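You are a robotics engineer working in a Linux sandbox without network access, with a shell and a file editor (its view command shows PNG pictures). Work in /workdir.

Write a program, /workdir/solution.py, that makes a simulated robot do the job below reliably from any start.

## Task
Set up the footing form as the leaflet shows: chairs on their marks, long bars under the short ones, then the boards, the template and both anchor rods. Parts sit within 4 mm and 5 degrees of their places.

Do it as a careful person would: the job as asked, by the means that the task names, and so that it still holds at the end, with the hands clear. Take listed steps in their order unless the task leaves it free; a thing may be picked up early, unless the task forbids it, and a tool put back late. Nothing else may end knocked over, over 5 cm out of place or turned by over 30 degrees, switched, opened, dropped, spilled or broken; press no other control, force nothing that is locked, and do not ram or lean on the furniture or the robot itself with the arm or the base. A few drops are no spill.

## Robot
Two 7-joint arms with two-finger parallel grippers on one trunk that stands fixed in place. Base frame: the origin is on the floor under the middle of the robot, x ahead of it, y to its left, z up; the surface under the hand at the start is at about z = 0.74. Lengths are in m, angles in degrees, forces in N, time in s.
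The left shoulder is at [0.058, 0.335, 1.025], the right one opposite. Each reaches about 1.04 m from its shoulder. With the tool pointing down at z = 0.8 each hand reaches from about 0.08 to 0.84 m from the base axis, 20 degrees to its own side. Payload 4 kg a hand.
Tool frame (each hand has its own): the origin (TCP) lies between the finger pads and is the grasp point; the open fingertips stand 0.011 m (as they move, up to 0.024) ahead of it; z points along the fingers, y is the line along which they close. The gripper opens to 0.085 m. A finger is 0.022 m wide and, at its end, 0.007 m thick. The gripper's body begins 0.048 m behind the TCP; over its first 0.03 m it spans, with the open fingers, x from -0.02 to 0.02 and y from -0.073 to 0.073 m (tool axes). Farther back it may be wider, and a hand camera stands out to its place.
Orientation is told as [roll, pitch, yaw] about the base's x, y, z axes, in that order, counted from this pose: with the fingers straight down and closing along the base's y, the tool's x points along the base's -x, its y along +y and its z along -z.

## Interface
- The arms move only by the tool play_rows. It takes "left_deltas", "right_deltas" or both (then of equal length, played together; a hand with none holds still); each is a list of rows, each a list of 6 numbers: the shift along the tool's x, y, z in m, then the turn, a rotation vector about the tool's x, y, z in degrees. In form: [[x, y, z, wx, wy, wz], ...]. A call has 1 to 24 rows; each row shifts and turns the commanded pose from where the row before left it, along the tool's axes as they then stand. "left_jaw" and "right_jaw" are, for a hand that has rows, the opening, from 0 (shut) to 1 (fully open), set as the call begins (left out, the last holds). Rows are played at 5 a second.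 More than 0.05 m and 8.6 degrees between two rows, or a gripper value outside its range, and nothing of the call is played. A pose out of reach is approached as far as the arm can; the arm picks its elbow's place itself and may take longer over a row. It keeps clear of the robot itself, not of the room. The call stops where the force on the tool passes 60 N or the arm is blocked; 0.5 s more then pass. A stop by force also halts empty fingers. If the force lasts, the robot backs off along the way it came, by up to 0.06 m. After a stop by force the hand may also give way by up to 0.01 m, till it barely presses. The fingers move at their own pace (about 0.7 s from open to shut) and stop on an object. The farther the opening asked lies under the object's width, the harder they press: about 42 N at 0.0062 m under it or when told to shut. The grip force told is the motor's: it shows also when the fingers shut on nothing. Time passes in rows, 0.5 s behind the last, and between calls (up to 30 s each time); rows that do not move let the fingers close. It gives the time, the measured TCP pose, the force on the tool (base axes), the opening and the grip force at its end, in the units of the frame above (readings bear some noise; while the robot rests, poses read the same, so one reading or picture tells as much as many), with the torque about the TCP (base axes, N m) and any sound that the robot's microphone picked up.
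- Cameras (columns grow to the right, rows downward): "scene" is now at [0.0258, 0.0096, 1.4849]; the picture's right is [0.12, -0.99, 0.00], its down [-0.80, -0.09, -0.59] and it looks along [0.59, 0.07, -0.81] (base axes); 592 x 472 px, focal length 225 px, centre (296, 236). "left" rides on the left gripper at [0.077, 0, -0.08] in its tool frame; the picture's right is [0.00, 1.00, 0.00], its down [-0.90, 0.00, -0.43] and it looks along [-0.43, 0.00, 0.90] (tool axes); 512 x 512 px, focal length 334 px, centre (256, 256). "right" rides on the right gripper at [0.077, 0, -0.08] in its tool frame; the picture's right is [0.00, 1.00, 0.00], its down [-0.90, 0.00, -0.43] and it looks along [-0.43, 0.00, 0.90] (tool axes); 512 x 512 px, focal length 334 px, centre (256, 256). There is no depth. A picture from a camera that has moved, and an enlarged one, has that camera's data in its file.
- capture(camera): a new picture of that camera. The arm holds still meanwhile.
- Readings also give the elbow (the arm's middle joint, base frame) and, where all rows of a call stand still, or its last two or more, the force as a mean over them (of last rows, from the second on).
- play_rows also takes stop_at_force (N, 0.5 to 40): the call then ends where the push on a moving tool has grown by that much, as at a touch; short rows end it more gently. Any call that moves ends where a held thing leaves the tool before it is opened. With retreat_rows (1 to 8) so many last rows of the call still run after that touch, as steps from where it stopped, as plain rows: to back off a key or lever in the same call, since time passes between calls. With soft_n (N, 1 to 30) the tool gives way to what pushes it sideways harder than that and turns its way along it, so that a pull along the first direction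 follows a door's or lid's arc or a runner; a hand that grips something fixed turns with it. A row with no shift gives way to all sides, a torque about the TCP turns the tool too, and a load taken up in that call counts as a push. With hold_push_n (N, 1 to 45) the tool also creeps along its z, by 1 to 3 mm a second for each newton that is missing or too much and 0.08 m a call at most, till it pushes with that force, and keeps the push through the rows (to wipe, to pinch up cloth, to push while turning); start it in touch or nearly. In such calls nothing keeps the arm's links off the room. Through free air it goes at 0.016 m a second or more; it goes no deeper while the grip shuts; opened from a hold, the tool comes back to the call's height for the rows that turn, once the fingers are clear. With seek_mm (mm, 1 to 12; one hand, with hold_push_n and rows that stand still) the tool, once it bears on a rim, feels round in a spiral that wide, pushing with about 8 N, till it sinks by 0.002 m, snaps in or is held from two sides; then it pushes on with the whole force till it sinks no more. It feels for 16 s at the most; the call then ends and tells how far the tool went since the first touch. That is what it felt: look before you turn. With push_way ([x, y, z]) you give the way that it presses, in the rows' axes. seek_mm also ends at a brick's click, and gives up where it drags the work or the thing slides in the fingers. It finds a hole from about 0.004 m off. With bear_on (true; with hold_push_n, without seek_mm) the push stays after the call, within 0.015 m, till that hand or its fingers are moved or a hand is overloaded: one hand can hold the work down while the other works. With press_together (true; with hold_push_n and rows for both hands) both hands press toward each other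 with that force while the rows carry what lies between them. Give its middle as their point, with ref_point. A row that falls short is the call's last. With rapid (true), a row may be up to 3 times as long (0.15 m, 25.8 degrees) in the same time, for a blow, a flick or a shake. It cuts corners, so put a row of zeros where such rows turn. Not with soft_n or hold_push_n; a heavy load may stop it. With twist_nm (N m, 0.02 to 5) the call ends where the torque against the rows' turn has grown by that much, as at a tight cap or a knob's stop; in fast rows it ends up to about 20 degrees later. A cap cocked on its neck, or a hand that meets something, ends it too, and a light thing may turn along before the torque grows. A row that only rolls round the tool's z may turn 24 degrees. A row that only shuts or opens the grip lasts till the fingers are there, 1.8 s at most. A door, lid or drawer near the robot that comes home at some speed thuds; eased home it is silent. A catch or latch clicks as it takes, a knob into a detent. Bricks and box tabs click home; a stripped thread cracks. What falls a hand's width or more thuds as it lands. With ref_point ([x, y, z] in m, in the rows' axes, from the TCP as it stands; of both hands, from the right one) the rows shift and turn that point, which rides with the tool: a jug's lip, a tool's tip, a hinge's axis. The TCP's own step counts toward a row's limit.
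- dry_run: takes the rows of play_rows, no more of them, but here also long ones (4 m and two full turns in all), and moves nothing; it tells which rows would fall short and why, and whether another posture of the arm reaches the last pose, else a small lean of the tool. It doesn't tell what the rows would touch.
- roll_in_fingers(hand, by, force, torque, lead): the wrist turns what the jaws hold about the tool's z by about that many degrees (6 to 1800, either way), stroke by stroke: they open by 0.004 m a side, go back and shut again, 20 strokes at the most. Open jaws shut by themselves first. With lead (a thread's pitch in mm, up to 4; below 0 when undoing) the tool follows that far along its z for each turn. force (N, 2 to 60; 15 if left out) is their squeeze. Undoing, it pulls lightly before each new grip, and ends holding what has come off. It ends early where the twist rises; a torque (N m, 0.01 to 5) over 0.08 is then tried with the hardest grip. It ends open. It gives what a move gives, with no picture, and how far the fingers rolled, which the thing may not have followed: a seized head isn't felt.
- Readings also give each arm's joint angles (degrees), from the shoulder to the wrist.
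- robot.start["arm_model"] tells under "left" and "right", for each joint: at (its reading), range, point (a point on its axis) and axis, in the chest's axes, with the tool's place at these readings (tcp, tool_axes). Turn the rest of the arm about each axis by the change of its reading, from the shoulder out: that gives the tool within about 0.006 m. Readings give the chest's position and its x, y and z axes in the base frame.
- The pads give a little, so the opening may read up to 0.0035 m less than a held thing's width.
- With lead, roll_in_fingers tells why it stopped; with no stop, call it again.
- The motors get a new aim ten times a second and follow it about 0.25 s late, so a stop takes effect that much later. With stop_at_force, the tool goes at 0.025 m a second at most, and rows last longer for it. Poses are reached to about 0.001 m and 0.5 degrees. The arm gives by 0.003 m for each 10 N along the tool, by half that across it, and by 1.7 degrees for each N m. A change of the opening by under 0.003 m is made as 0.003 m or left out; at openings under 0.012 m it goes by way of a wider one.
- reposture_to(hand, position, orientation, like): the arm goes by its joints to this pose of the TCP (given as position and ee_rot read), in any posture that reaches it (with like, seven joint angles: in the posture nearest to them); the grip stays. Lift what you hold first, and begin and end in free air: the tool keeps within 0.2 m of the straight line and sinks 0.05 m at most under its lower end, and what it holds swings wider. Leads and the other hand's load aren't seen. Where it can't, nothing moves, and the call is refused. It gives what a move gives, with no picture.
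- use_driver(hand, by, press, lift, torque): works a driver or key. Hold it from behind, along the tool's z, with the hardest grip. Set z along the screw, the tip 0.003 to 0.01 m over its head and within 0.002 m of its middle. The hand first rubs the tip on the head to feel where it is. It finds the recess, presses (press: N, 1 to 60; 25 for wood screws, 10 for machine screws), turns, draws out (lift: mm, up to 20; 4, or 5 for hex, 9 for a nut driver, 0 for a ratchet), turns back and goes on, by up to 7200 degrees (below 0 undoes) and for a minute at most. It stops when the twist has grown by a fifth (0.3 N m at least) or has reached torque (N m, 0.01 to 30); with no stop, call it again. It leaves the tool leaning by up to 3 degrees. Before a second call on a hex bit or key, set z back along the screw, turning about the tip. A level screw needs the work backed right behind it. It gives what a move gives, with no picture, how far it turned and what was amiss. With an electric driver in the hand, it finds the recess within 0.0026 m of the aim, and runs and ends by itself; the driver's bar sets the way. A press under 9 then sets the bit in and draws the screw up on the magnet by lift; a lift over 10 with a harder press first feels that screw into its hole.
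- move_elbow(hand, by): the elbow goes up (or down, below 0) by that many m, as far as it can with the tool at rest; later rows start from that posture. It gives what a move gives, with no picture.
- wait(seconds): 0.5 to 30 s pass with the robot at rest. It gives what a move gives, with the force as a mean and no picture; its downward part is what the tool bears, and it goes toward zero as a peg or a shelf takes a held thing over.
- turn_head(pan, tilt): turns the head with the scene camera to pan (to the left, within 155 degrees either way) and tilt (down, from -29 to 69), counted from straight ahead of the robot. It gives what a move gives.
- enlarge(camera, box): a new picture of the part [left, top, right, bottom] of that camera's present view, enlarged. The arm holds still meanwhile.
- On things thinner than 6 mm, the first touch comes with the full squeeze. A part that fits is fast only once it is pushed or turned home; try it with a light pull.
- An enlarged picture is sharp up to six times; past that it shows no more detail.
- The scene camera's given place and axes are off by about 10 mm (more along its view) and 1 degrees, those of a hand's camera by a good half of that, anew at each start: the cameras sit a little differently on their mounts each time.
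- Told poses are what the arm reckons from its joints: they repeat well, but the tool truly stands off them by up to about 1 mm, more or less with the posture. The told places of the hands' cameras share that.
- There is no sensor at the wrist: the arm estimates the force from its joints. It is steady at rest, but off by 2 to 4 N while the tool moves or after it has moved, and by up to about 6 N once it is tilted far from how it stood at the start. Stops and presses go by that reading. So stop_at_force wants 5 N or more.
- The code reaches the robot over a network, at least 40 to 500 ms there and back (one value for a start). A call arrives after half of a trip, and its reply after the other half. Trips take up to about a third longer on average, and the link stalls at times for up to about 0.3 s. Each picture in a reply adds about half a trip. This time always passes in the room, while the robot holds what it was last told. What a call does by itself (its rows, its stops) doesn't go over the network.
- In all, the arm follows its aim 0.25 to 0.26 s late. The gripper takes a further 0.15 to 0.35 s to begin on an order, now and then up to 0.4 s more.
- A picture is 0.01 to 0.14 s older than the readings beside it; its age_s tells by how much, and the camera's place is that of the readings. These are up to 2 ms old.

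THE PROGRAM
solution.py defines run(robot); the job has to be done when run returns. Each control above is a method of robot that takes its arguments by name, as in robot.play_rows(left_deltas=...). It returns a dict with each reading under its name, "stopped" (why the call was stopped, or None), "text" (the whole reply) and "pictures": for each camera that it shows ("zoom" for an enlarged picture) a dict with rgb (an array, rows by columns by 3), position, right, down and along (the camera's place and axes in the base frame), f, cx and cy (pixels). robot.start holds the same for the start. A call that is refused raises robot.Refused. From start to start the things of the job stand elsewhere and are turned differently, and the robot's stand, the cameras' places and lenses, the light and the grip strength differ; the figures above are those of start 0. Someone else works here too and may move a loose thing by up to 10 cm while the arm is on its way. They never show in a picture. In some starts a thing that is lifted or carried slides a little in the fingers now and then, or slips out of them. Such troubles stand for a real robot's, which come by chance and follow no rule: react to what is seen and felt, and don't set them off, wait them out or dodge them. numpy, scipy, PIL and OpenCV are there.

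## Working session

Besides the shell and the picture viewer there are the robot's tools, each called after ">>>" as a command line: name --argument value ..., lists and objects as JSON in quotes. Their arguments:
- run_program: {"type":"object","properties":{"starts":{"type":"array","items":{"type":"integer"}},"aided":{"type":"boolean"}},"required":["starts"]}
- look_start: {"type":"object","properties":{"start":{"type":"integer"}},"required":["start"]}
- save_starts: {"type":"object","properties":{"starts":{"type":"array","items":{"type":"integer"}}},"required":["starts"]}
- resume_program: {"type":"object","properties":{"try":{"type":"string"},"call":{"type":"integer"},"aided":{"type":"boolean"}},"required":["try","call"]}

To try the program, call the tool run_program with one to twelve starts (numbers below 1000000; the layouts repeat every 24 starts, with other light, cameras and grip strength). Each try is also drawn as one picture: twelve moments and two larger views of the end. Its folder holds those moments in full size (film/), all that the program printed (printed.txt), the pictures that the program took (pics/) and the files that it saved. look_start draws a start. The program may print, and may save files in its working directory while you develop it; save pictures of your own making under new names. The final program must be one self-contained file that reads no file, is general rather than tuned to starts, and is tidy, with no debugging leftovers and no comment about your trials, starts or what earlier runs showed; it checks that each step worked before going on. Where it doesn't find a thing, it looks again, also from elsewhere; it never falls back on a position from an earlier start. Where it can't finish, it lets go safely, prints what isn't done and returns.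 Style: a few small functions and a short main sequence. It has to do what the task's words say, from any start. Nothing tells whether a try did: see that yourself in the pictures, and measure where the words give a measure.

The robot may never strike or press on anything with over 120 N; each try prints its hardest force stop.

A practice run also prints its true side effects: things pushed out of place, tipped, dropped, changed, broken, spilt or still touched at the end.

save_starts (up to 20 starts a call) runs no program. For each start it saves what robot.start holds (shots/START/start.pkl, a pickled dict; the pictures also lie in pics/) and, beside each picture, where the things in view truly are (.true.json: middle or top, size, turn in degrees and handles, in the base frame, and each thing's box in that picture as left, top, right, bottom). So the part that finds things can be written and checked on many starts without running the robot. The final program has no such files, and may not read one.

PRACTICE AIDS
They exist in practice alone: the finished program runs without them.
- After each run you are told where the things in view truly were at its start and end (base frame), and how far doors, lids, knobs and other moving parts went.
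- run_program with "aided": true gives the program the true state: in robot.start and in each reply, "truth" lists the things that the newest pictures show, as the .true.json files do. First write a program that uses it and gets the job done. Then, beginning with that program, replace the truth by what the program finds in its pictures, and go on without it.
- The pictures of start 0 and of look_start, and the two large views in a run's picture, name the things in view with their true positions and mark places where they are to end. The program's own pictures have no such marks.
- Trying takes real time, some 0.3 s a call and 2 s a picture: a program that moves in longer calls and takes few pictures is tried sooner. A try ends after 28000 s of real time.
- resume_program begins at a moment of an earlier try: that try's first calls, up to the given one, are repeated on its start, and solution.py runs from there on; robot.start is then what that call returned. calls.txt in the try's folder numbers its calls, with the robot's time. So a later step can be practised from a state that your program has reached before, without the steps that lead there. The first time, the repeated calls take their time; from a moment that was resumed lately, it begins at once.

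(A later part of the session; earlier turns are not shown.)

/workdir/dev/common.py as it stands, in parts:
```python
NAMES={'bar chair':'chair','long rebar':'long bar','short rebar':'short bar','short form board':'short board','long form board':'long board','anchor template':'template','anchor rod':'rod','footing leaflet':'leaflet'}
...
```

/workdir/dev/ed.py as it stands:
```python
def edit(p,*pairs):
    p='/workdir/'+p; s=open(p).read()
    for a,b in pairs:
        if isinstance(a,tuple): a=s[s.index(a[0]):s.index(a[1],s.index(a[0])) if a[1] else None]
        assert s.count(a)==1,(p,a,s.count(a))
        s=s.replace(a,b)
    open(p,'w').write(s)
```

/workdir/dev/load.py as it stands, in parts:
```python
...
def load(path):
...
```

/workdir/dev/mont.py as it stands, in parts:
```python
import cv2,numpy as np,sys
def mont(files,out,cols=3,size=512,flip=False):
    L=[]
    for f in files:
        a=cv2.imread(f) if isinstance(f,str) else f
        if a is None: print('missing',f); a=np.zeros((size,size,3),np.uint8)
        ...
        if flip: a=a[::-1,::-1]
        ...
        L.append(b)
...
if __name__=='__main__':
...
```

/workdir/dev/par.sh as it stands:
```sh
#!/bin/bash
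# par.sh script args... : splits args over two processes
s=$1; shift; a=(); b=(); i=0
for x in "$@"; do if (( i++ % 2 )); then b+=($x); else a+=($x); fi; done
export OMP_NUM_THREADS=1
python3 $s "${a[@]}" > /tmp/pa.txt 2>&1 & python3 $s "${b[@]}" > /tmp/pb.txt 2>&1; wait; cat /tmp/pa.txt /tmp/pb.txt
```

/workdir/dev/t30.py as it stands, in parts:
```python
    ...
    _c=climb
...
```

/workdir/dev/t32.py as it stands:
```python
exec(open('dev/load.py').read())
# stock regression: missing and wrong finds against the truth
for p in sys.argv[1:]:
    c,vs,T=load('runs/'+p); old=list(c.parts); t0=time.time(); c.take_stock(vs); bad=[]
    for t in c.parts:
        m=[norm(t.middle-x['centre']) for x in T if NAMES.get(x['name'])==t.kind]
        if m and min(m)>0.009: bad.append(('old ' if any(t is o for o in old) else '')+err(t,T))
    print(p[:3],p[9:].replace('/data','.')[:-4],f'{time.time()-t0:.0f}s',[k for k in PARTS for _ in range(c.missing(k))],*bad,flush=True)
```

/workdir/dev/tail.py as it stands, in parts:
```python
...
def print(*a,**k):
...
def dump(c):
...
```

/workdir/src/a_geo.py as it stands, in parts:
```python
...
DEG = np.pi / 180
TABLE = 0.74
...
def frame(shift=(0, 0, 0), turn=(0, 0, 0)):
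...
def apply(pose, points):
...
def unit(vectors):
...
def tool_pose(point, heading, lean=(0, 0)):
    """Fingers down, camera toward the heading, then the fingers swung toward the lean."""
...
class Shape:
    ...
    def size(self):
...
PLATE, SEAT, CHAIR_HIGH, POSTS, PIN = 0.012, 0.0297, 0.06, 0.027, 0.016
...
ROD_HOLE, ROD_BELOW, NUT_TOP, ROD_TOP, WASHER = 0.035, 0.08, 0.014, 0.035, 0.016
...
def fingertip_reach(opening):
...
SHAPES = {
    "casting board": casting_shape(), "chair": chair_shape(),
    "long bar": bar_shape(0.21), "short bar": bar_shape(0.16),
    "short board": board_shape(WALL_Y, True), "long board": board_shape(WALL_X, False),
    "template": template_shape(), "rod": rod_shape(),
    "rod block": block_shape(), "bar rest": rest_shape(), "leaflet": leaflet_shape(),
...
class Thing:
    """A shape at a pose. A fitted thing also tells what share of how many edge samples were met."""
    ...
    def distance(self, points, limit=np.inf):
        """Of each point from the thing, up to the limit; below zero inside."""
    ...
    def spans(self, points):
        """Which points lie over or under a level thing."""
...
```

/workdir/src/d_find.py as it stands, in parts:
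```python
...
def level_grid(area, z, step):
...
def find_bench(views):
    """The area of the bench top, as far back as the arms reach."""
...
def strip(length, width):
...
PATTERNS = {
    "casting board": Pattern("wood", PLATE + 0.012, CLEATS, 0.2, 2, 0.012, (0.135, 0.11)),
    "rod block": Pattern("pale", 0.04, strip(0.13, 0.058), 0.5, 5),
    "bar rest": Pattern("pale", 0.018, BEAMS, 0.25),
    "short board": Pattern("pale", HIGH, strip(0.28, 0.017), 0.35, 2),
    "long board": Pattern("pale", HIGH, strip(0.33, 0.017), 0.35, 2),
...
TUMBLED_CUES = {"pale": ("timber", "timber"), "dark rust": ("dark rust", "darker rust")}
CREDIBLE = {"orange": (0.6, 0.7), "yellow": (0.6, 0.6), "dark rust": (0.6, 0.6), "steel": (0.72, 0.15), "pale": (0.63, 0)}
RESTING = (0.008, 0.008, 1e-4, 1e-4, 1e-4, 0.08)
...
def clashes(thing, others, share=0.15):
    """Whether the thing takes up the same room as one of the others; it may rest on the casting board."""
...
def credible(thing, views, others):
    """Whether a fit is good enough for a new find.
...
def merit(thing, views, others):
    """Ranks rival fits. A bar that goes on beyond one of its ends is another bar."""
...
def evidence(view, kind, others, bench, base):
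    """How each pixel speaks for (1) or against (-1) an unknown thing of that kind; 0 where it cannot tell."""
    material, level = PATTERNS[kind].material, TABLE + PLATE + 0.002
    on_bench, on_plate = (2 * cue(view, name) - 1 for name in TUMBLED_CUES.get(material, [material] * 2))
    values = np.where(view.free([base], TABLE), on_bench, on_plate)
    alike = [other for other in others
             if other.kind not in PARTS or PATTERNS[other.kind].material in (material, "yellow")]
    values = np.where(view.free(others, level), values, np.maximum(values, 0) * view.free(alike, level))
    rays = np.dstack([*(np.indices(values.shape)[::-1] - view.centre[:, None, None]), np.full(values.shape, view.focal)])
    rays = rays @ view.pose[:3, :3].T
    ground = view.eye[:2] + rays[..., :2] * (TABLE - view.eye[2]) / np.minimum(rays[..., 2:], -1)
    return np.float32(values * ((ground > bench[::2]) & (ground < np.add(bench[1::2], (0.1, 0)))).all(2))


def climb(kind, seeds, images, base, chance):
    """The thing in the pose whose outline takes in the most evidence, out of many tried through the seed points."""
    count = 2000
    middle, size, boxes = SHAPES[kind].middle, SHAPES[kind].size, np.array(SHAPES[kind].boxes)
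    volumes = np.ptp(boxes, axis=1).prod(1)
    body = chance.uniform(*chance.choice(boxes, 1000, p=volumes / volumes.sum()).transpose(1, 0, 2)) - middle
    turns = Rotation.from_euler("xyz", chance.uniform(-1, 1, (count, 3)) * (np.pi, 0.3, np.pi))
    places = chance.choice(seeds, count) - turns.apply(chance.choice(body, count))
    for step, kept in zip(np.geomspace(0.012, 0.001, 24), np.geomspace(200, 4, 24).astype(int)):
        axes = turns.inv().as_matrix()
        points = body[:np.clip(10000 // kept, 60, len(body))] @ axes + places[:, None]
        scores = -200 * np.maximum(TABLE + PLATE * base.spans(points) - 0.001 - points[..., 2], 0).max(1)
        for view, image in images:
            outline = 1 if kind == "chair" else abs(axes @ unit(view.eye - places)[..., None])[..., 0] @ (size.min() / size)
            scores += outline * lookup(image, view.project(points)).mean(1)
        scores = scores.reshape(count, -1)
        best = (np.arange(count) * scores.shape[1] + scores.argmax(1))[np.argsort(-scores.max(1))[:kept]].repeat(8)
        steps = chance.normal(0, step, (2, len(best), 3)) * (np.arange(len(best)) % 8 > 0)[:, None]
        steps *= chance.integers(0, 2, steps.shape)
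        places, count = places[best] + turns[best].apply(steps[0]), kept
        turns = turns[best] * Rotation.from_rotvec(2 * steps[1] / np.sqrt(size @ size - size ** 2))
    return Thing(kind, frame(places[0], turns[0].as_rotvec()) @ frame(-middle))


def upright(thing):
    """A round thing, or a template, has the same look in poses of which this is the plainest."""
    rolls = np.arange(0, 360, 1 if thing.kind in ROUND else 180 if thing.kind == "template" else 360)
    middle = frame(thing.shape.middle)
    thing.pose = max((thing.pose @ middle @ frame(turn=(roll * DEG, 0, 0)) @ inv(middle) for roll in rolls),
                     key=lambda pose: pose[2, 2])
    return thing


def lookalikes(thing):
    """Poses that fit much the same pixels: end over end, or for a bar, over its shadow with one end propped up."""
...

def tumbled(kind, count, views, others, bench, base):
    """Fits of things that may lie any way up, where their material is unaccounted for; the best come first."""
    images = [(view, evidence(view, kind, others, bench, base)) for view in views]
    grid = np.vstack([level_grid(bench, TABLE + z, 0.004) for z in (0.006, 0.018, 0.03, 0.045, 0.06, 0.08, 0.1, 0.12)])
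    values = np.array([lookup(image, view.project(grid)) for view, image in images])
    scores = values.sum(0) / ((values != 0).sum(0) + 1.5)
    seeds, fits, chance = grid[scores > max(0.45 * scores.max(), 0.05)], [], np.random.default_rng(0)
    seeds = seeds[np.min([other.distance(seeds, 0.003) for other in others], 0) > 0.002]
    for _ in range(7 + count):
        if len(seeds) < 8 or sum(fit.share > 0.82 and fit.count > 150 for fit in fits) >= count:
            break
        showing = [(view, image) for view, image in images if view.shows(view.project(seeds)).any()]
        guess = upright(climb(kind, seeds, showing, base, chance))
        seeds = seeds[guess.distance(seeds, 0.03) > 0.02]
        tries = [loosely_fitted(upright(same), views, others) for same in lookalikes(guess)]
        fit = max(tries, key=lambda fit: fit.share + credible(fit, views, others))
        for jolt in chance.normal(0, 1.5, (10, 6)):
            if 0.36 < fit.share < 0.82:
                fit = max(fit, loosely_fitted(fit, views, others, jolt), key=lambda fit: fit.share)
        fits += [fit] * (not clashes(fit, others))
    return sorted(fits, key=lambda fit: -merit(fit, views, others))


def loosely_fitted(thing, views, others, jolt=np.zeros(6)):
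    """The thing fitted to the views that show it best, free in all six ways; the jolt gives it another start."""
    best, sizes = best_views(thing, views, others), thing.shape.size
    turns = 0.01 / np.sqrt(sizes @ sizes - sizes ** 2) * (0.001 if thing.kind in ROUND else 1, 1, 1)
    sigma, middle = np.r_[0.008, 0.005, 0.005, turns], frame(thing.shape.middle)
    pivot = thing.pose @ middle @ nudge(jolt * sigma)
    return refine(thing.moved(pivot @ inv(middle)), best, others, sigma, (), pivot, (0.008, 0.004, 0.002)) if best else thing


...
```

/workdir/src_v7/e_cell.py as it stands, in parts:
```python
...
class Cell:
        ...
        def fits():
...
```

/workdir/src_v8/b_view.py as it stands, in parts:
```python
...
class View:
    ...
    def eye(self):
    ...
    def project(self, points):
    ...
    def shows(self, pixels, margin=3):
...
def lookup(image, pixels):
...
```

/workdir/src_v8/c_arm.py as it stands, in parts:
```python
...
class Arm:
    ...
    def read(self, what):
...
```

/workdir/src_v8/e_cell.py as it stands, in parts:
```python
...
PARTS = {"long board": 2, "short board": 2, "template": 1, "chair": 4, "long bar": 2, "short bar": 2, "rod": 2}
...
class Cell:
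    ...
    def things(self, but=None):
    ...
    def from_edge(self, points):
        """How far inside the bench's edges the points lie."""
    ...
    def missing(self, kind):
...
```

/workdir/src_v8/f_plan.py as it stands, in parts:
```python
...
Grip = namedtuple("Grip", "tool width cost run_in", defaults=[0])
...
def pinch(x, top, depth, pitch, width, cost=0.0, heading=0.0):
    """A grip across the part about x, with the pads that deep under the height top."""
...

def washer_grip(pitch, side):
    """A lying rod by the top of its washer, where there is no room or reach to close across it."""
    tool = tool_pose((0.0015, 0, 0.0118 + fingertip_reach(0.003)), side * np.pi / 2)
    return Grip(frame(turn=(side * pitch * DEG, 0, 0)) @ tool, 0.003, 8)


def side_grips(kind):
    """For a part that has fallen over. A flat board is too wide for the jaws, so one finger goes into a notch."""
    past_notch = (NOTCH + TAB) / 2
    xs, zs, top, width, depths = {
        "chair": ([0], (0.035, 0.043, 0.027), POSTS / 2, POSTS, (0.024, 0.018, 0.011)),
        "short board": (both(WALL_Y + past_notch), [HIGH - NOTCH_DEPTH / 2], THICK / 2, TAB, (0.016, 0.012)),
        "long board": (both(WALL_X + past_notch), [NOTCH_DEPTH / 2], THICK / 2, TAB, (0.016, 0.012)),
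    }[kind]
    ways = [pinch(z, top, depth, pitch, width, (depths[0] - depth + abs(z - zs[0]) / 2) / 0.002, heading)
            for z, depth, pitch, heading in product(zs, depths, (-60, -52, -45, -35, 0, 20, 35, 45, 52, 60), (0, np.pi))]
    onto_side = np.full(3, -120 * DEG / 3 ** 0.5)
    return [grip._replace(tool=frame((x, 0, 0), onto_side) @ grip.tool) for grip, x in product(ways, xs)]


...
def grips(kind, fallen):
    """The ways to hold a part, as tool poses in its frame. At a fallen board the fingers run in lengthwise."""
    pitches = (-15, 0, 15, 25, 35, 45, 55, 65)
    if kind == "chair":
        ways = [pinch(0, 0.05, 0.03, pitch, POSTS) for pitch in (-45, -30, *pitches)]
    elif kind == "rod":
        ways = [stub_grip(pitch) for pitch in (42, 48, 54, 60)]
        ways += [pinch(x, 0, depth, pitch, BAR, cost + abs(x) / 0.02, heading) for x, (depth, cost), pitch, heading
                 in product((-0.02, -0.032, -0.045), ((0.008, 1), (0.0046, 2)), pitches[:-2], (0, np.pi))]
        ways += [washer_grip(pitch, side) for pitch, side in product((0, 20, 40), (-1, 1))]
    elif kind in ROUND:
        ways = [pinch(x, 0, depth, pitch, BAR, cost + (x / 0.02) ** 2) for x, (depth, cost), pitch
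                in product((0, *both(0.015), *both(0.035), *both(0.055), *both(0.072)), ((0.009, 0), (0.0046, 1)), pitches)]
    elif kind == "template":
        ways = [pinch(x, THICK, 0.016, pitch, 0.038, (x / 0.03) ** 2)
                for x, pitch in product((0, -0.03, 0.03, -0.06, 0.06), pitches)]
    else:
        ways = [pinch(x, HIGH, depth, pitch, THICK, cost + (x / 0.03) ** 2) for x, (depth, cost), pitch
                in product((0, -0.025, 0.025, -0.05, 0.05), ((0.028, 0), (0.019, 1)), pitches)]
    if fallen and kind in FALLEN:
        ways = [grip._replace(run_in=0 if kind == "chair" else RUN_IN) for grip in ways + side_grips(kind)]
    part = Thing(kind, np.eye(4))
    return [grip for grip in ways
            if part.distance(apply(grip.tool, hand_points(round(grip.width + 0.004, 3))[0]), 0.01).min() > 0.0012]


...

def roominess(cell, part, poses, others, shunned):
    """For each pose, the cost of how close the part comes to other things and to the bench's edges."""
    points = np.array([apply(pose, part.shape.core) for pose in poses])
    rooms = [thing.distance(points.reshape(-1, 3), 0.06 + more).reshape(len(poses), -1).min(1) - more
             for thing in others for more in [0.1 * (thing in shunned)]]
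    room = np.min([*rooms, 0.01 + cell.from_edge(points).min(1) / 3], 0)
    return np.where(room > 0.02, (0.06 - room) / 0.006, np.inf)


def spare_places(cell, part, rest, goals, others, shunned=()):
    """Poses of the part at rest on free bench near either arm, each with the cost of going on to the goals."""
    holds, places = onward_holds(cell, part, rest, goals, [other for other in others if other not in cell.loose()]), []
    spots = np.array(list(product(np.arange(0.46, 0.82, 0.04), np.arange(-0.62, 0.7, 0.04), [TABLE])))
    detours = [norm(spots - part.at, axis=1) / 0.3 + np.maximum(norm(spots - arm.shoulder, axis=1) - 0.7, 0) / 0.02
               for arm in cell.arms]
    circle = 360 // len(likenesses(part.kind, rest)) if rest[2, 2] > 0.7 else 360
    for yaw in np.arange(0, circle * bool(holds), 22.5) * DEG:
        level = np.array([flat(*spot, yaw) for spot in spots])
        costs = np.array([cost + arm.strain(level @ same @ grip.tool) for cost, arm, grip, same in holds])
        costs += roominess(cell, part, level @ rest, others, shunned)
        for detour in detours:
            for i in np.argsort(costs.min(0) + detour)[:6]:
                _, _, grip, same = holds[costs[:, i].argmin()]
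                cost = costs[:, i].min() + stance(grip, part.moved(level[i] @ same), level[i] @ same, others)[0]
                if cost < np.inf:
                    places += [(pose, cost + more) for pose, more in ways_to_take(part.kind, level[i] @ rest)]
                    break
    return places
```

```bash
cd /workdir; cat > /tmp/e.py <<'EOF'
exec(open('dev/ed.py').read())
edit('src/f_plan.py',
(('def roominess(','def spare_places('),'''def roominess(cell, part, poses, others, shunned):
    """For each pose, the cost of how close the part comes to the bench's edges and to things, most to the shunned."""
    points = np.array([apply(pose, part.shape.core) for pose in poses])
    rooms = {thing: thing.distance(points.reshape(-1, 3), 0.16 if thing in shunned else 0.06).reshape(len(poses), -1).min(1)
             for thing in others}
    room = np.min([*rooms.values(), 0.01 + cell.from_edge(points).min(1) / 3], 0)
    crowding = sum((0.16 - rooms[thing]) / 0.012 for thing in others if thing in shunned)
    return np.where(room > 0.02, (0.06 - room) / 0.006 + crowding, np.inf)


'''),
('np.arange(0.46, 0.82, 0.04)','np.arange(0.46, 0.88, 0.04)'),
(('def washer_grip(','def side_grips('),'''def rim_grip(top, depth, pitch, side, width):
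    """A thin disc or plate across x by its top, where there is no room or reach to close across the part."""
    tool = tool_pose((width / 2, 0, top - depth + fingertip_reach(width)), side * np.pi / 2)
    return Grip(frame(turn=(side * pitch * DEG, 0, 0)) @ tool, width, 8)


'''),
('''    onto_side = np.full''','''    if kind == "chair":
        ways += [rim_grip(0.02, 0.005, 0, side, 0.0035) for side in (-1, 1)]
    onto_side = np.full'''),
('washer_grip(pitch, side) for','rim_grip(WASHER, 0.0042, pitch, side, 0.003) for'),
('''        ways = [pinch(0, 0.05, 0.03, pitch, POSTS) for pitch in (-45, -30, *pitches)]
''','''        ways = [pinch(0, 0.05, depth, pitch, POSTS, cost)
                for (depth, cost), pitch in product(((0.03, 0), (0.008, 12)), (-45, -30, *pitches))]
'''),
)
EOF
python3 /tmp/e.py; cat > /tmp/t2.py <<'EOF'
exec(open('dev/load.py').read())
print(np.round(frame((0,0,0),np.full(3,-120*DEG/3**.5)),2))
for g in grips('chair',True):
    if g.width<0.01: print(np.round(g.tool,4))
EOF
python3 /tmp/t2.py; dev/par.sh dev/t7.py runs/025_start166/data7.pkl runs/025_start159/data1.pkl runs/025_start156/data12.pkl | cut -c1-220
```

```text
[[0. 1. 0. 0.]
 [0. 0. 1. 0.]
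 [1. 0. 0. 0.]
 [0. 0. 0. 1.]]
[[-1.     -0.      0.      0.    ]
 [-0.     -0.     -1.      0.0392]
 [ 0.     -1.     -0.      0.0018]
 [ 0.      0.      0.      1.    ]]
[[ 1.      0.      0.      0.    ]
 [ 0.     -0.     -1.      0.0392]
 [ 0.      1.     -0.      0.0018]
 [ 0.      0.      0.      1.    ]]
   new long board [ 0.6  0.7 -0.7] dy-0.6 s0.98/543 up [-0.    1.    0.01]
layout runs/025_start166/data7.pkl 26s []
   STAGE short board  fallen [0.76 0.35 0.77] l 31.1 g[-131.   61.] [c1.8 lean4 tw-51 L0.623 o32] [c29.3 lean20 tw-97 L0.436 o32]
   STAGE long board  fallen [0.65 0.38 0.75] l 13.5 g[157.  32.] [c4.0 lean29 tw-124 L0.511 o32] [c6.8 lean45 tw-66 L0.488 o32]
   STAGE long board  fallen [0.64 0.45 0.75] l 15.4 g[157.  32.] [c1.7 lean45 tw45 L0.590 o32] [c8.7 lean45 tw42 L0.522 o28]
   STAGE short board  fallen [0.62 0.34 0.75] r 9.8 g[-131.   74.] [c1.8 lean35 tw45 L0.607 o32] [c7.7 lean55 tw86 L0.433 o32]
  plan 48s
layout runs/025_start156/data12.pkl 33s ['chair']
  SETBACK no chair is to be seen
  plan 0s
   new chair [ 0.3  0.8 -1.7] dy4.8 s0.78/814 up [ 0.99 -0.08 -0.09]
layout runs/025_start159/data1.pkl 45s []
   STAGE chair  fallen [ 0.69 -0.13  0.76] r 27.6 g[0. 2.] [c7.3 lean7 tw-18 L0.630 o21] [c12.3 lean6 tw-53 L0.530 o21]
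   STAGE chair  fallen [ 0.6  -0.46  0.76] r 5.1 g[ 0. 42.] [c2.5 lean51 tw42 L0.321 o45] [c1.9 lean45 tw-58 L0.667 o45]
   STAGE rod   [ 0.84 -0.21  0.76] r 8.2 g[-24.  18.] [c1.8 lean22 tw-49 L0.691 o25] [c4.4 lean22 tw105 L0.664 o31]
   STAGE rod   [ 0.83 -0.25  0.76] r 7.1 g[-24.  18.] [c0.0 lean22 tw-5 L0.638 o31] [c5.1 lean22 tw112 L0.562 o31]
  plan 26s
```

```bash
cd /workdir; python3 dev/t30.py chair runs/025_start156/data{11,12}.pkl runs/025_start158/data1.pkl runs/025_start165/data3.pkl | cut -c1-170 > /tmp/a.txt & python3 dev/t33.py chair runs/025_start156/data12.pkl 0.572 -0.188 0.757; wait; grep -v "climb.*\[ *-\?[0-9][0-9][0-9]" /tmp/a.txt | head -50; python3 -c "
import cv2;im=cv2.imread('/tmp/crop.jpg');cv2.imwrite('/tmp/crop.jpg',im[:520])"
```

```text
runs/025_start156/data11.pkl 19 missing 1 [([0.54, 0.58, 0.77], 0.0, 0), ([0.572, -0.188, 0.757], 173.0, 97), ([0.598, 0.166, 0.782], 71.0, 0), ([0.679, 0.038, 0.782], -1
   climb 217 chair [-2.1  0.4  6.2] dy8.7 s0.00/0 [ 0.57  -0.188  0.763] [ 0.13  0.98 -0.17]
   climb 123 chair [-1.1  3.4 -0.5] dy-18.6 s0.00/0 [0.539 0.583 0.77 ] [-0.03 -0.02  1.  ]
   climb 61 chair [12.4  1.4 16.4] dy4.1 s0.00/0 [ 0.584 -0.187  0.773] [0.17 0.12 0.98]
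  fit chair [-0.8 -1.3 -4.2] dy-3.2 s0.77/756 [-0.06  0.99 -0.16] True
  fit chair [-111.1 -129.2  139.8] dy-10.0 s0.54/89 [ 0.64 -0.36  0.68] False
  fit chair [ 7.2 -3.7 11.6] dy0.1 s0.46/517 [0.17 0.18 0.97] False
  fit chair [-110.4 -128.   152.2] dy33.3 s0.42/76 [-0.07  0.51  0.86] False
  fit chair [-105.6 -128.3  136.7] dy-8.0 s0.39/138 [ 0.68 -0.24  0.69] False
  fit chair [-101.2 -119.8  126.3] dy1.6 s0.34/135 [ 0.41 -0.39 -0.82] False
  fit chair [ -98.1 -118.   127.5] dy15.7 s0.33/175 [ 0.71  0.31 -0.63] False
12s
runs/025_start156/data12.pkl 19 missing 1 [([0.669, 0.185, 0.782], 0.0, 0), ([0.572, -0.188, 0.757], 173.0, 97), ([0.572, 0.036, 0.782], 0.0, 0), ([0.671, 0.036, 0.782], 
   climb 237 chair [-11.    2.5  16.6] dy-1.6 s0.00/0 [ 0.561 -0.185  0.774] [-0.22  0.11  0.97]
   climb 171 chair [-98.4  36.2 141.3] dy-33.7 s0.00/0 [ 0.474 -0.152  0.898] [ 0.17 -0.51 -0.85]
   climb 163 chair [-82.3 305.1 -22.9] dy-11.3 s0.00/0 [0.587 0.49  0.759] [ 0.13 -0.99 -0.08]
   climb 115 chair [ 56.9 257.7 -10.8] dy-3.5 s0.00/0 [0.726 0.443 0.771] [-0.01  0.98 -0.21]
   climb 77 chair [-75.1 295.8  -6.6] dy3.8 s0.00/0 [0.594 0.481 0.775] [ 0.54 -0.08  0.84]
   climb 72 chair [ 31.  256.3  -1.6] dy-4.8 s0.00/0 [0.7   0.441 0.78 ] [-0.59 -0.27  0.76]
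   climb 72 chair [ 92.4 258.6 -10.6] dy42.9 s0.00/0 [0.761 0.444 0.771] [-0.81  0.58 -0.08]
   climb 66 chair [ 53.7 308.3 -10.7] dy30.4 s0.00/0 [0.723 0.493 0.771] [ 0.05 -0.14  0.99]
  fit chair [ -7.7   0.8 -30.1] dy32.3 s0.44/417 [ 0.23  0.13 -0.97] False
  fit chair [-104.3   40.7  142.2] dy33.3 s0.38/287 [ 0.21 -0.44 -0.87] False
12s
runs/025_start158/data1.pkl 19 missing 1 [([0.77, -0.073, 0.782], 90.0, 0), ([0.62, 0.027, 0.782], -90.0, 0), ([0.771, 0.027, 0.782], -1.0, 0), ([0.597, -0.138, 0.769], -
   climb 77 chair [-0.7 -0.  -0.6] dy1.8 s0.00/0 [ 0.596 -0.138  0.768] [-0.06 -0.99 -0.11]
2s
runs/025_start165/data3.pkl 22 missing 1 [([0.58, 0.126, 0.782], 88.0, 0), ([0.676, -0.027, 0.782], -1.0, 0), ([0.68, 0.122, 0.782], -2.0, 0), ([0.583, -0.074, 0.782], -1
   climb 104 chair [ 0.4 -0.2  3.2] dy0.6 s0.00/0 [ 0.583 -0.074  0.785] [-0.03 -0.02  1.  ]
2s
```

View /tmp/crop.jpg

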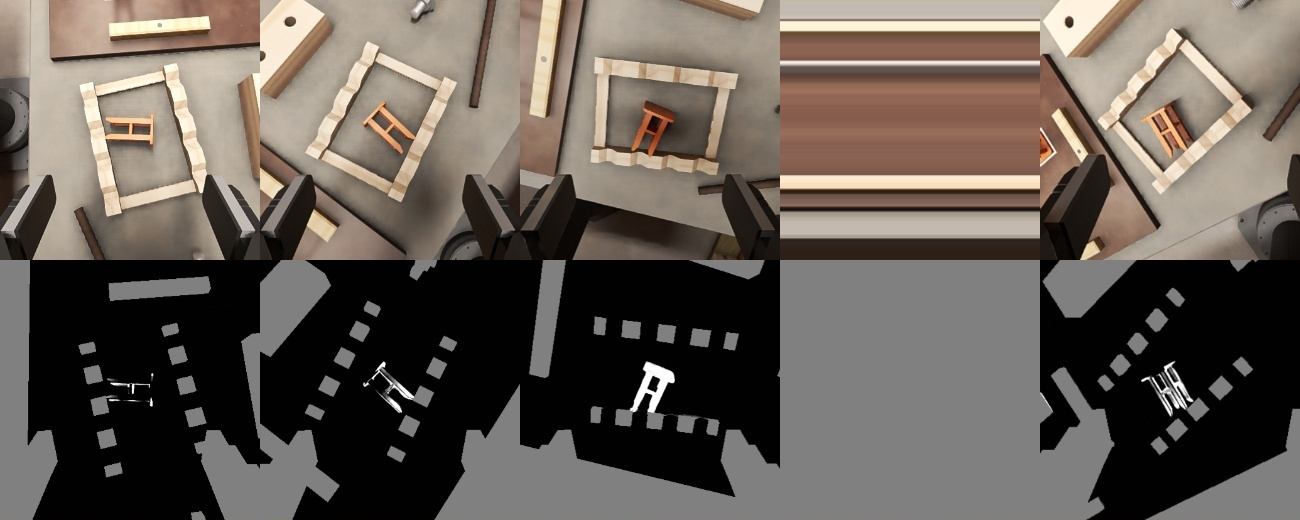

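```bash
cd /workdir; cat > dev/t35.py <<'EOF'
exec(open('dev/load.py').read())
# collects cases for tumbled(): /tmp/cases/*.pkl
import os,re
os.makedirs('/tmp/cases',exist_ok=True)
for d in sys.argv[1:]:
    seen=Counter()
    for p in sorted(glob.glob(d+'/data*.pkl'),key=lambda p:int(re.findall(r'data(\d+)',p)[0]))[1:9]:
        V,T,S,B,F,P,n=pickle.load(open(p,'rb')); parts=[Thing(k,q) for k,q in P]; odd=[]
        for x in T:
            k=NAMES.get(x['name'])
            if k in PARTS and x['centre'][2]>0.7 and not any(t.kind==k and norm(t.middle-x['centre'])<0.008 for t in parts):
                key=(k,*np.round(x['centre'],2)); seen[key]+=1
                if seen[key]<=2: odd.append(k)
        if not odd: continue
        c,vs,T=load(p); c.bench=find_bench(vs[:3])
        good=[t for t in c.parts if any(NAMES.get(x['name'])==t.kind and norm(t.middle-x['centre'])<0.008 for x in T)]
        pickle.dump((p,sorted(set(odd)),[(t.kind,t.pose) for t in good],c.bench),open(f"/tmp/cases/{d[-3:]}_{d[5:8]}_{n}.pkl",'wb'))
EOF
cat > dev/t36.py <<'EOF'
exec(open('dev/load.py').read())
# benchmark of tumbled()
import os
exec(os.environ.get('PATCH',''))
for f in sys.argv[1:]:
    p,kinds,good,bench=pickle.load(open(f,'rb')); kinds=[k for k in kinds if any(w in k for w in os.environ.get('K','').split(','))]
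    if not kinds: continue
    c,vs,T=load(p); c.parts=[Thing(k,q) for k,q in good]
    for k in kinds:
        want=[x for x in T if NAMES.get(x['name'])==k and x['centre'][2]>.7 and not any(t.kind==k and norm(t.middle-x['centre'])<.008 for t in c.parts)]
        if c.missing(k)<1: continue
        t0=time.time(); fits=tumbled(k,c.missing(k),vs,c.things(),bench,c.base)
        e=[min(norm(t.middle-x['centre']) for x in want) for t in fits]
        ok=bool(fits) and e[0]<.009
        print('OK ' if ok and credible(fits[0],vs,c.things()) else 'ok?' if ok else 'near' if e and min(e[:c.missing(k)])<.05 else 'MISS',f[11:-4],k,f'{time.time()-t0:.0f}s',[(round(a*1000),round(t.share,2)) for a,t in zip(e[:2],fits)],flush=True)
EOF
dev/par.sh dev/t35.py runs/02[35]_start*; ls /tmp/cases | wc -l; rm -f /tmp/cases/129_023_[78].pkl; (dev/par.sh dev/t36.py /tmp/cases/*.pkl | sed 's/np.float64//g' > /tmp/b36_0.txt; cut -d' ' -f1 /tmp/b36_0.txt | sort | uniq -c)
```

```text
103
Still running in the background as job /tmp/bash_jobs.1000/0a83cf9239f8 (pid 19519).
```

```bash
cd /workdir; cut -d' ' -f1 /tmp/b36_0.txt | sort | uniq -c; grep -v "^OK" /tmp/b36_0.txt | sort -k3,4 | cut -c1-100
```

```text
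     26 MISS
     82 OK
     15 near
      6 ok?
near 126_023_8 chair 10s [(45, (0.72)), (23, (0.88))]
ok? 156_025_4 chair 10s [(1, (0.63)), (2, (0.55))]
near 124_023_3 chair 12s [(14, (0.79)), (22, (0.61))]
near 126_023_7 chair 14s [(57, (0.96)), (2, (0.75))]
ok? 129_023_6 chair 15s [(3, (0.75)), (2, (0.71))]
ok? 156_025_5 chair 18s [(3, (0.6))]
near 124_023_4 chair 2s [(10, (0.91))]
MISS 158_025_1 chair 3s []
MISS 165_025_3 chair 3s []
MISS 165_025_4 chair 3s []
MISS 160_025_1 chair 4s [(55, (0.79)), (3, (0.82))]
near 156_025_3 chair 4s [(17, (0.59))]
ok? 158_025_2 chair 4s [(5, (0.65)), (149, (0.2))]
ok? 165_025_7 chair 5s [(1, (0.51)), (30, (0.51))]
near 165_025_8 chair 7s [(49, (0.75)), (18, (0.35))]
near 156_025_8 chair 8s [(55, (0.76)), (1, (0.72))]
MISS 120_023_4 long bar 19s [(179, (0.99)), (117, (0.77))]
MISS 125_023_8 long bar 18s [(123, (0.72)), (2, (0.81))]
MISS 126_023_3 long bar 19s [(176, (0.72)), (4, (0.74))]
MISS 126_023_8 long bar 19s [(89, (0.67)), (49, (0.6))]
MISS 129_023_6 long bar 15s []
MISS 162_025_6 long bar 16s [(373, (0.71)), (2, (0.75))]
MISS 167_025_6 long bar 20s [(52, (0.69)), (48, (0.71))]
MISS 167_025_7 long bar 3s [(169, (0.89))]
near 156_025_4 long bar 22s [(34, (0.56)), (31, (0.51))]
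ok? 125_023_6 long bar 18s [(4, (0.69)), (4, (0.68))]
MISS 126_023_5 long board 24s [(136, (0.62)), (126, (0.64))]
MISS 166_025_3 long board 15s [(126, (0.36)), (125, (0.34))]
MISS 167_025_4 long board 17s [(64, (0.45)), (58, (0.33))]
near 129_023_2 long board 22s [(28, (0.39)), (45, (0.38))]
near 166_025_6 long board 19s [(40, (0.52)), (76, (0.24))]
MISS 162_025_4 rod 10s [(563, (0.93)), (593, (0.9))]
MISS 163_025_1 rod 12s [(515, (0.53))]
MISS 167_025_1 rod 13s [(597, (0.54)), (987, (0.34))]
MISS 167_025_2 rod 15s [(576, (0.6)), (607, (0.64))]
MISS 163_025_3 rod 16s []
MISS 126_023_6 short bar 15s [(227, (0.7)), (229, (0.57))]
MISS 128_023_1 short bar 15s [(126, (0.94)), (0, (0.7))]
MISS 129_023_6 short bar 15s []
MISS 156_025_6 short bar 15s [(69, (0.89)), (45, (0.65))]
MISS 165_025_6 short bar 22s [(78, (0.78)), (14, (0.57))]
near 126_023_7 short bar 18s [(24, (0.62)), (46, (0.59))]
near 156_025_5 short bar 18s [(47, (0.62)), (90, (1.0))]
near 165_025_7 short bar 17s [(26, (0.6))]
MISS 129_023_6 short board 19s [(182, (0.73)), (190, (0.62))]
near 126_023_5 short board 21s [(19, (0.66)), (17, (0.62))]
near 166_025_5 short board 13s [(25, (0.33)), (32, (0.28))]
```

```bash
cd /workdir; export OMP_NUM_THREADS=1; P='
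_cl=clashes
def clashes(t,o,s=.15):
    r=_cl(t,o,s)
    if r and t.share>.55: print("   clash",t.kind,t.middle.round(3),round(t.share,2),t.pose[2,:3].round(2),[(x.kind,x.middle.round(3),np.mean(x.distance(apply(t.pose,t.shape.core),.002)<.001).round(2),np.mean(t.distance(apply(x.pose,x.shape.core),.002)<.001).round(2)) for x in o if _cl(t,[x],s)])
    return r
'; PATCH="$P" K=chair dev/par.sh dev/t36.py /tmp/cases/{158_025_1,165_025_3,165_025_4,156_025_3}.pkl | sed 's/np.float64//g'; PATCH="$P" K=rod dev/par.sh dev/t36.py /tmp/cases/{163_025_1,163_025_3,167_025_1,167_025_2}.pkl | sed 's/np.float64//g'; grep "stock" runs/025_start163/log.txt | cut -c1-170; python3 dev/t33.py rod runs/025_start167/data2.pkl 0.765 -0.24 0.789;  python3 -c "
import cv2;im=cv2.imread('/tmp/crop.jpg');cv2.imwrite('/tmp/crop.jpg',im[:520])"
```

```text
   clash chair [ 0.599 -0.138  0.756] 0.63 [-0.11  0.99 -0.13] [('casting board', array([ 0.695, -0.023,  0.752]), (0.4), (0.01))]
MISS 158_025_1 chair 4s []
   clash chair [ 0.584 -0.074  0.777] 0.69 [-0.03  0.02  1.  ] [('casting board', array([0.629, 0.049, 0.752]), (0.42), (0.01))]
MISS 165_025_4 chair 3s []
   clash chair [ 0.582 -0.074  0.772] 0.69 [ 0.   -0.05  1.  ] [('casting board', array([0.629, 0.049, 0.752]), (0.45), (0.01))]
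MISS 165_025_3 chair 3s []
near 156_025_3 chair 4s [(17, (0.59))]
   clash rod [0.689 0.379 0.75 ] 0.95 [-0.13  0.02  0.99] [('short board', array([0.659, 0.373, 0.792]), (0.73), (0.04))]
   clash rod [0.708 0.382 0.764] 0.67 [-0.15  0.    0.99] [('short board', array([0.659, 0.373, 0.792]), (0.6), (0.03))]
   clash rod [0.696 0.328 0.827] 0.58 [0.09 0.01 1.  ] [('short board', array([0.645, 0.332, 0.792]), (0.48), (0.02))]
   clash rod [0.668 0.335 0.83 ] 0.62 [-0.01 -0.    1.  ] [('short board', array([0.645, 0.332, 0.792]), (0.48), (0.03))]
   clash rod [0.721 0.38  0.755] 0.63 [-0.08 -0.    1.  ] [('short board', array([0.659, 0.373, 0.792]), (0.66), (0.04))]
MISS 163_025_1 rod 14s [(515, (0.53))]
   clash rod [ 0.763 -0.236  0.787] 0.67 [-0.22  0.    0.98] [('rod block', array([ 0.757, -0.229,  0.76 ]), (0.31), (0.03))]
   clash rod [0.58  0.287 0.788] 0.76 [-0.21  0.    0.98] [('short board', array([0.588, 0.284, 0.792]), (0.9), (0.05))]
   clash rod [ 0.761 -0.233  0.787] 0.61 [-0.15  0.1   0.98] [('rod block', array([ 0.757, -0.229,  0.76 ]), (0.22), (0.01))]
MISS 167_025_1 rod 14s [(597, (0.54)), (987, (0.34))]
   clash rod [ 0.761 -0.022  0.826] 0.64 [-0.21 -0.    0.98] [('short board', array([ 0.642, -0.041,  0.804]), (0.17), (0.01)), ('long board', array([0.757, 0.093, 0.796]), (0.74), (0.03))]
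   clash rod [ 0.758 -0.044  0.808] 0.57 [-0.03  0.    1.  ] [('long board', array([0.757, 0.093, 0.796]), (0.72), (0.04))]
   clash rod [ 0.762 -0.013  0.825] 0.61 [0.07 0.   1.  ] [('short board', array([ 0.642, -0.041,  0.804]), (0.18), (0.01)), ('long board', array([0.757, 0.093, 0.796]), (0.74), (0.04))]
   clash rod [ 0.762 -0.009  0.828] 0.77 [-0.14  0.    0.99] [('short board', array([ 0.642, -0.041,  0.804]), (0.2), (0.01)), ('long board', array([0.757, 0.093, 0.796]), (0.7), (0.03))]
MISS 163_025_3 rod 20s []
   clash rod [0.734 0.39  0.775] 0.66 [-0.34 -0.02  0.94] [('long board', array([0.623, 0.392, 0.784]), (0.84), (0.04))]
   clash rod [ 0.768 -0.239  0.789] 0.6 [-0.15  0.03  0.99] [('rod block', array([ 0.758, -0.229,  0.76 ]), (0.22), (0.01))]
   clash rod [0.711 0.376 0.775] 0.56 [0.   0.02 1.  ] [('long board', array([0.623, 0.392, 0.784]), (0.16), (0.01))]
   clash rod [0.668 0.342 0.818] 0.64 [-0.12 -0.02  0.99] [('short board', array([0.695, 0.336, 0.792]), (0.7), (0.04))]
   clash rod [0.669 0.345 0.79 ] 0.62 [0.47 0.01 0.88] [('short board', array([0.695, 0.336, 0.792]), (0.65), (0.03))]
MISS 167_025_2 rod 15s [(576, (0.6)), (607, (0.64))]
[120s c76] stock 15 4 placed 0 []
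[594s c405] stock 15 4 placed 8 [] | NEW rod [ 0.7 -0.2  0.1] dy44.1 s0.78/473 at [ 0.88  -0.143  0.753] up [ 0.13 -0.    0.99]
[877s c603] stock 15 4 placed 11 [] | NEW long board [ 1.1 -0.5  0. ] dy0.0 s0.94/1239 at [0.612 0.374 0.784] up [-0.  0.  1.]
[1185s c794] stock 15 4 placed 14 [] | NEW rod [-0.3 -0.7 -3.4] dy4.6 s0.80/511 at [ 0.584 -0.218  0.758] up [-0.23  0.02  0.97]
```

View /tmp/crop.jpg

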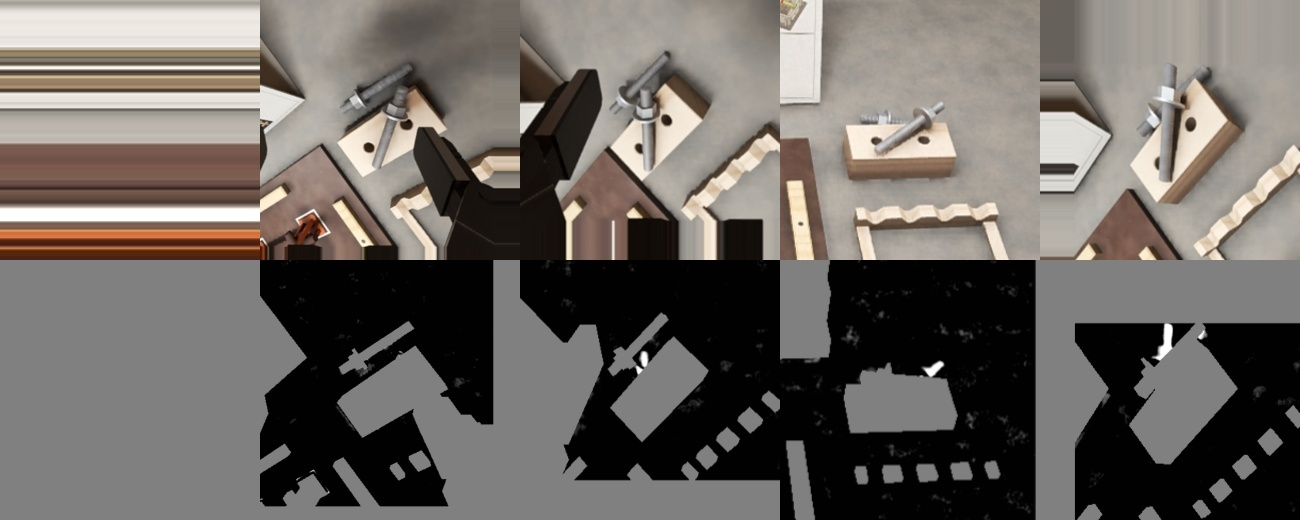

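```bash
cd /workdir; cat > /tmp/e.py <<'EOF'
exec(open('dev/ed.py').read())
edit('src/d_find.py',
('''if other.kind not in PARTS or PATTERNS[other.kind].material in (material, "yellow")]''',
 '''if other.kind not in PARTS or PATTERNS[other.kind].material in (material, MISTAKEN.get(material))]'''),
('''CREDIBLE = {''','''MISTAKEN = {"pale": "yellow", "steel": "pale"}
CREDIBLE = {'''),
(('def climb(','def upright('),'''def probes(kind, chance):
    """Random points about the thing's middle, each with a weight: 1 in its body, less than 0 around a board's rim."""
    shape = SHAPES[kind]
    boxes = np.array(shape.boxes)
    volumes = np.ptp(boxes, axis=1).prod(1)
    points = chance.uniform(*chance.choice(boxes, 1000, p=volumes / volumes.sum()).transpose(1, 0, 2))
    weights = np.ones(len(points))
    if kind.endswith("board"):
        around = chance.uniform(*(shape.bounds + [[-0.02], [0.02]]), (3000, 3)) * (1, 0, 1)
        points[::3], weights[::3] = around[abs(Thing(kind, np.eye(4)).distance(around) - 0.011) < 0.006][:334], -RIM
    return points - shape.middle, weights


RIM=0.7;GRAV=20


def climb(kind, seeds, images, base, chance):
    """The thing in the pose whose outline takes in the most evidence, out of many tried through the seed points."""
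    (body, weights), size, count = probes(kind, chance), SHAPES[kind].size, 2000
    turns = Rotation.from_euler("xyz", chance.uniform(-1, 1, (count, 3)) * (np.pi, 0.3, np.pi))
    places = chance.choice(seeds, count) - turns.apply(chance.choice(body[weights > 0], count))
    for step, kept in zip(np.geomspace(0.012, 0.001, 24), np.geomspace(200, 4, 24).astype(int)):
        axes, used = turns.inv().as_matrix(), np.clip(10000 // kept, 60, len(body))
        points = body[:used] @ axes + places[:, None]
        lowest = (points[..., 2] - TABLE - PLATE * base.spans(points))[:, weights[:used] > 0].min(1)
        scores = 200 * np.minimum(lowest + 0.001, 0) - GRAV * np.clip(lowest, 0, 0.02)
        for view, image in images:
            outline = 1 if kind == "chair" else abs(axes @ unit(view.eye - places)[..., None])[..., 0] @ (size.min() / size)
            scores += outline * (lookup(image, view.project(points)) @ weights[:used]) / (weights[:used] > 0).sum()
        scores = scores.reshape(count, -1)
        best = (np.arange(count) * scores.shape[1] + scores.argmax(1))[np.argsort(-scores.max(1))[:kept]].repeat(8)
        steps = chance.normal(0, step, (2, len(best), 3)) * (np.arange(len(best)) % 8 > 0)[:, None]
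        steps *= chance.integers(0, 2, steps.shape)
        places, count = places[best] + turns[best].apply(steps[0]), kept
        turns = turns[best] * Rotation.from_rotvec(2 * steps[1] / np.sqrt(size @ size - size ** 2))
    return Thing(kind, frame(places[0], turns[0].as_rotvec()) @ frame(-SHAPES[kind].middle))


'''),
(('def tumbled(','def loosely_fitted('),'''def fitted_from(guess, views, others, chance):
    """The best fit begun from a rough guess, its lookalikes, and then some jolts."""
    def worth(fit):
        return fit.share + credible(fit, views, others) - 2 * clashes(fit, others)

    best = max((loosely_fitted(upright(same), views, others) for same in lookalikes(upright(guess))), key=worth)
    for jolt in chance.normal(0, 1.5, (10, 6)):
        if 0.36 < best.share < 0.82:
            best = max(best, loosely_fitted(best, views, others, jolt), key=worth)
    return best


def tumbled(kind, count, views, others, bench, base):
    """Fits of things that may lie any way up, where their material is unaccounted for; the best come first."""
    images = [(view, evidence(view, kind, others, bench, base)) for view in views]
    grid = np.vstack([level_grid(bench, TABLE + z, 0.004) for z in (0.006, 0.018, 0.03, 0.045, 0.06, 0.08, 0.1, 0.12)])
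    values = np.array([lookup(image, view.project(grid)) for view, image in images])
    scores = values.sum(0) / ((values != 0).sum(0) + 1.5)
    seeds, fits, chance = grid[scores > max(0.45 * scores.max(), 0.05)], [], np.random.default_rng(0)
    seeds = seeds[np.min([other.distance(seeds, 0.003) for other in others], 0) > 0.002]
    for _ in range(7 + count):
        if len(seeds) < 8 or sum(fit.share > 0.82 and fit.count > 150 for fit in fits) >= count:
            break
        showing = [(view, image) for view, image in images if view.shows(view.project(seeds)).any()]
        guess = climb(kind, seeds, showing, base, chance)
        fit = fitted_from(guess, views, others, chance)
        fits += [fit] * (not clashes(fit, others))
        retried = chance.random(len(seeds)) < 0.15 * (0.36 < fit.share < 0.7)
        seeds = seeds[retried | (guess.distance(seeds, 0.03) > 0.02)]
    return sorted(fits, key=lambda fit: -merit(fit, views, others))


'''))
EOF
python3 /tmp/e.py; cat > dev/cmp36.py <<'EOF'
import sys,collections
R=[{tuple(l.split('s [')[0].split()[1:-1]):l.split() for l in open(f) if 's [' in l} for f in sys.argv[1:]]
keys=[k for k in R[0] if all(k in r for r in R)]
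for r in R: print(collections.Counter(r[k][0] for k in keys),sum(int([w for w in r[k] if w[0].isdigit() and w.endswith('s')][0][:-1]) for k in keys),'s')
for k in sorted(keys,key=lambda k:k[::-1]):
    if len({r[k][0] for r in R})>1: print(*k,'|',' -> '.join(r[k][0] for r in R),*R[-1][k][len(k)+2:])
EOF
K=board,chair,rod dev/par.sh dev/t36.py /tmp/cases/*.pkl | sed 's/np.float64//g' > /tmp/b36_1.txt; python3 dev/cmp36.py /tmp/b36_0.txt /tmp/b36_1.txt; grep -v "s \[" /tmp/b36_1.txt | tail
```

```text
Counter({'OK': 53, 'MISS': 13, 'near': 11, 'ok?': 5}) 641 s
Counter({'OK': 60, 'near': 10, 'MISS': 6, 'ok?': 6}) 735 s
129_023_2 long board | near -> OK [(2, (0.91)), (45, (0.37))]
166_025_6 long board | near -> OK [(1, (0.92)), (1, (0.91))]
167_025_4 long board | MISS -> near [(22, (0.57)), (22, (0.57))]
166_025_5 short board | near -> OK [(1, (0.94))]
124_023_3 chair | near -> OK [(4, (0.91))]
126_023_7 chair | near -> ok? [(1, (0.73)), (15, (0.72))]
156_025_3 chair | near -> ok? [(3, (0.76)), (34, (0.6))]
156_025_5 chair | ok? -> OK [(2, (0.74)), (13, (0.5))]
158_025_1 chair | MISS -> ok? [(8, (0.57)), (8, (0.57))]
165_025_3 chair | MISS -> near [(45, (0.57)), (44, (0.57))]
165_025_4 chair | MISS -> near [(49, (0.75)), (1, (0.69))]
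165_025_7 chair | ok? -> near [(56, (0.65)), (3, (0.64))]
162_025_4 rod | MISS -> OK [(1, (0.76)), (545, (0.78))]
163_025_1 rod | MISS -> OK [(1, (0.8)), (177, (0.45))]
163_025_3 rod | MISS -> OK [(1, (0.82)), (556, (1.0))]
167_025_1 rod | MISS -> near [(13, (0.35)), (1009, (0.09))]
167_025_3 rod | OK -> MISS [(584, (0.34)), (22, (0.3))]
```

```bash
cd /workdir; dev/par.sh dev/t32.py $(cat dev/hard.txt) | sort > /tmp/new32.txt; echo done
```

```text
Still running in the background as job /tmp/bash_jobs.1000/35b654d805cf (pid 19780).
```

```bash
cd /workdir; python3 - <<'EOF'
import re
def rd(f):
    d={}
    for l in open(f):
        w=l.split(None,3); d[w[1]]=(w[2],re.sub(r"[\[\]',]| dy\S+","",w[3].strip()).replace('short ','s').replace('long ','l').replace('  ',' '))
    return d
a,b=rd('/tmp/base32.txt'),rd('/tmp/new32.txt')
for k in a:
    if k in b and not k.startswith('129.1'): print(k,a[k][0],a[k][1][:70],' => ',b[k][0],b[k][1][:130])
EOF
```

```text
124.6 36s lbar  =>  14s 
124.7 51s chair lbar  =>  38s chair
125.2 36s   =>  52s 
126.5 113s  old sboard 1.6 29.4 5.4 s0.00/0 sbar -54.8 47.7 -42.7 s0.86/140 lbar   =>  156s lboard sbar sboard  9.5  4.7 -16.6 s0.71/1103 lbar  2.5 -31.1 -2.3 s0.81/342
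126.6 98s chair sbar lbar  4.3 19.9 -29.7 s0.77/302  =>  107s chair sbar lbar -11.1 18.9 -3. s0.77/299
126.7 104s chair chair lbar sbar 376.5 592. -36.6 s0.62/96  =>  112s chair chair lbar sbar 376.5 592. -36.6 s0.62/96
129.2 20s lboard  =>  41s lboard lboard
129.3 21s lboard  =>  18s lboard
129.6 170s sboard chair chair lbar sbar sbar  =>  153s lboard chair chair lbar sbar sbar sboard 98.5 -94.9 14.9 s0.79/1248
129.7 122s chair chair lbar sbar sbar old lboard 212.9 81.4 -33.4 s0.00/0 sboard   =>  143s chair chair lbar sbar sbar old lboard 212.9 81.4 -33.4 s0.00/0 sboard  3.6 239.5 -54.7 s0.76/1198
129.9 87s chair lbar sbar old lboard 346. -287.1  22.8 s0.00/0 old sboard  4.8 2  =>  99s chair lbar sbar old lboard 346. -287.1  22.8 s0.00/0 old sboard  4.8 239.4 -55.6 s0.00/0 lbar  1. -33.9 -0.2 s0.78/357
156.11 28s chair  =>  32s 
156.12 26s chair  =>  32s chair
156.2 86s sboard chair  =>  80s 
156.3 113s chair sboard  0.3 -9. -14.2 s0.71/1159 sbar 51.2 -69. -42.6 s0.83/310  =>  148s chair
156.4 171s chair chair sbar sboard  0.8 -8.1 -14.4 s0.74/1180  =>  217s chair chair sbar sboard  0.9 -7.7 -13.9 s0.74/1210
156.5 70s chair sbar  =>  99s chair sbar
156.6 75s chair sbar  =>  99s chair sbar
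156.7 71s chair sbar  =>  88s chair sbar
156.8 83s chair chair  =>  78s chair chair
158.1 12s chair  =>  20s 
158.6 14s sbar  =>  14s sbar
162.5 47s  lbar  3.2  4.8 -20.7 s0.72/390  =>  23s 
162.6 36s lbar  =>  38s 
165.10 112s chair chair sbar sboard  1.2  8.8 -14.3 s0.76/1169  =>  71s chair chair sbar -2.1 1.6 29.3 s0.74/288
165.11 53s chair  =>  23s chair chair
165.3 31s chair  =>  26s chair
165.5 90s sboard sbar 53.5 72.1 -42.7 s0.86/164  =>  61s 
165.6 107s sboard sbar -46.6 -92.2 -37.7 s0.89/184  =>  76s sbar
165.7 108s sboard chair chair  =>  53s chair chair sbar sboard 38.5  0.8 -23. s0.83/794
166.11 41s  lboard 275.4 -443.6  25.4 s0.71/1009  =>  16s 
166.14 52s lboard  =>  15s 
166.3 90s lboard lboard sboard  =>  64s lboard sboard
166.4 55s lboard lboard  =>  53s lboard
166.5 59s lboard lboard  =>  79s lboard
167.2 35s rod  =>  31s rod
167.3 35s rod  =>  35s 
```

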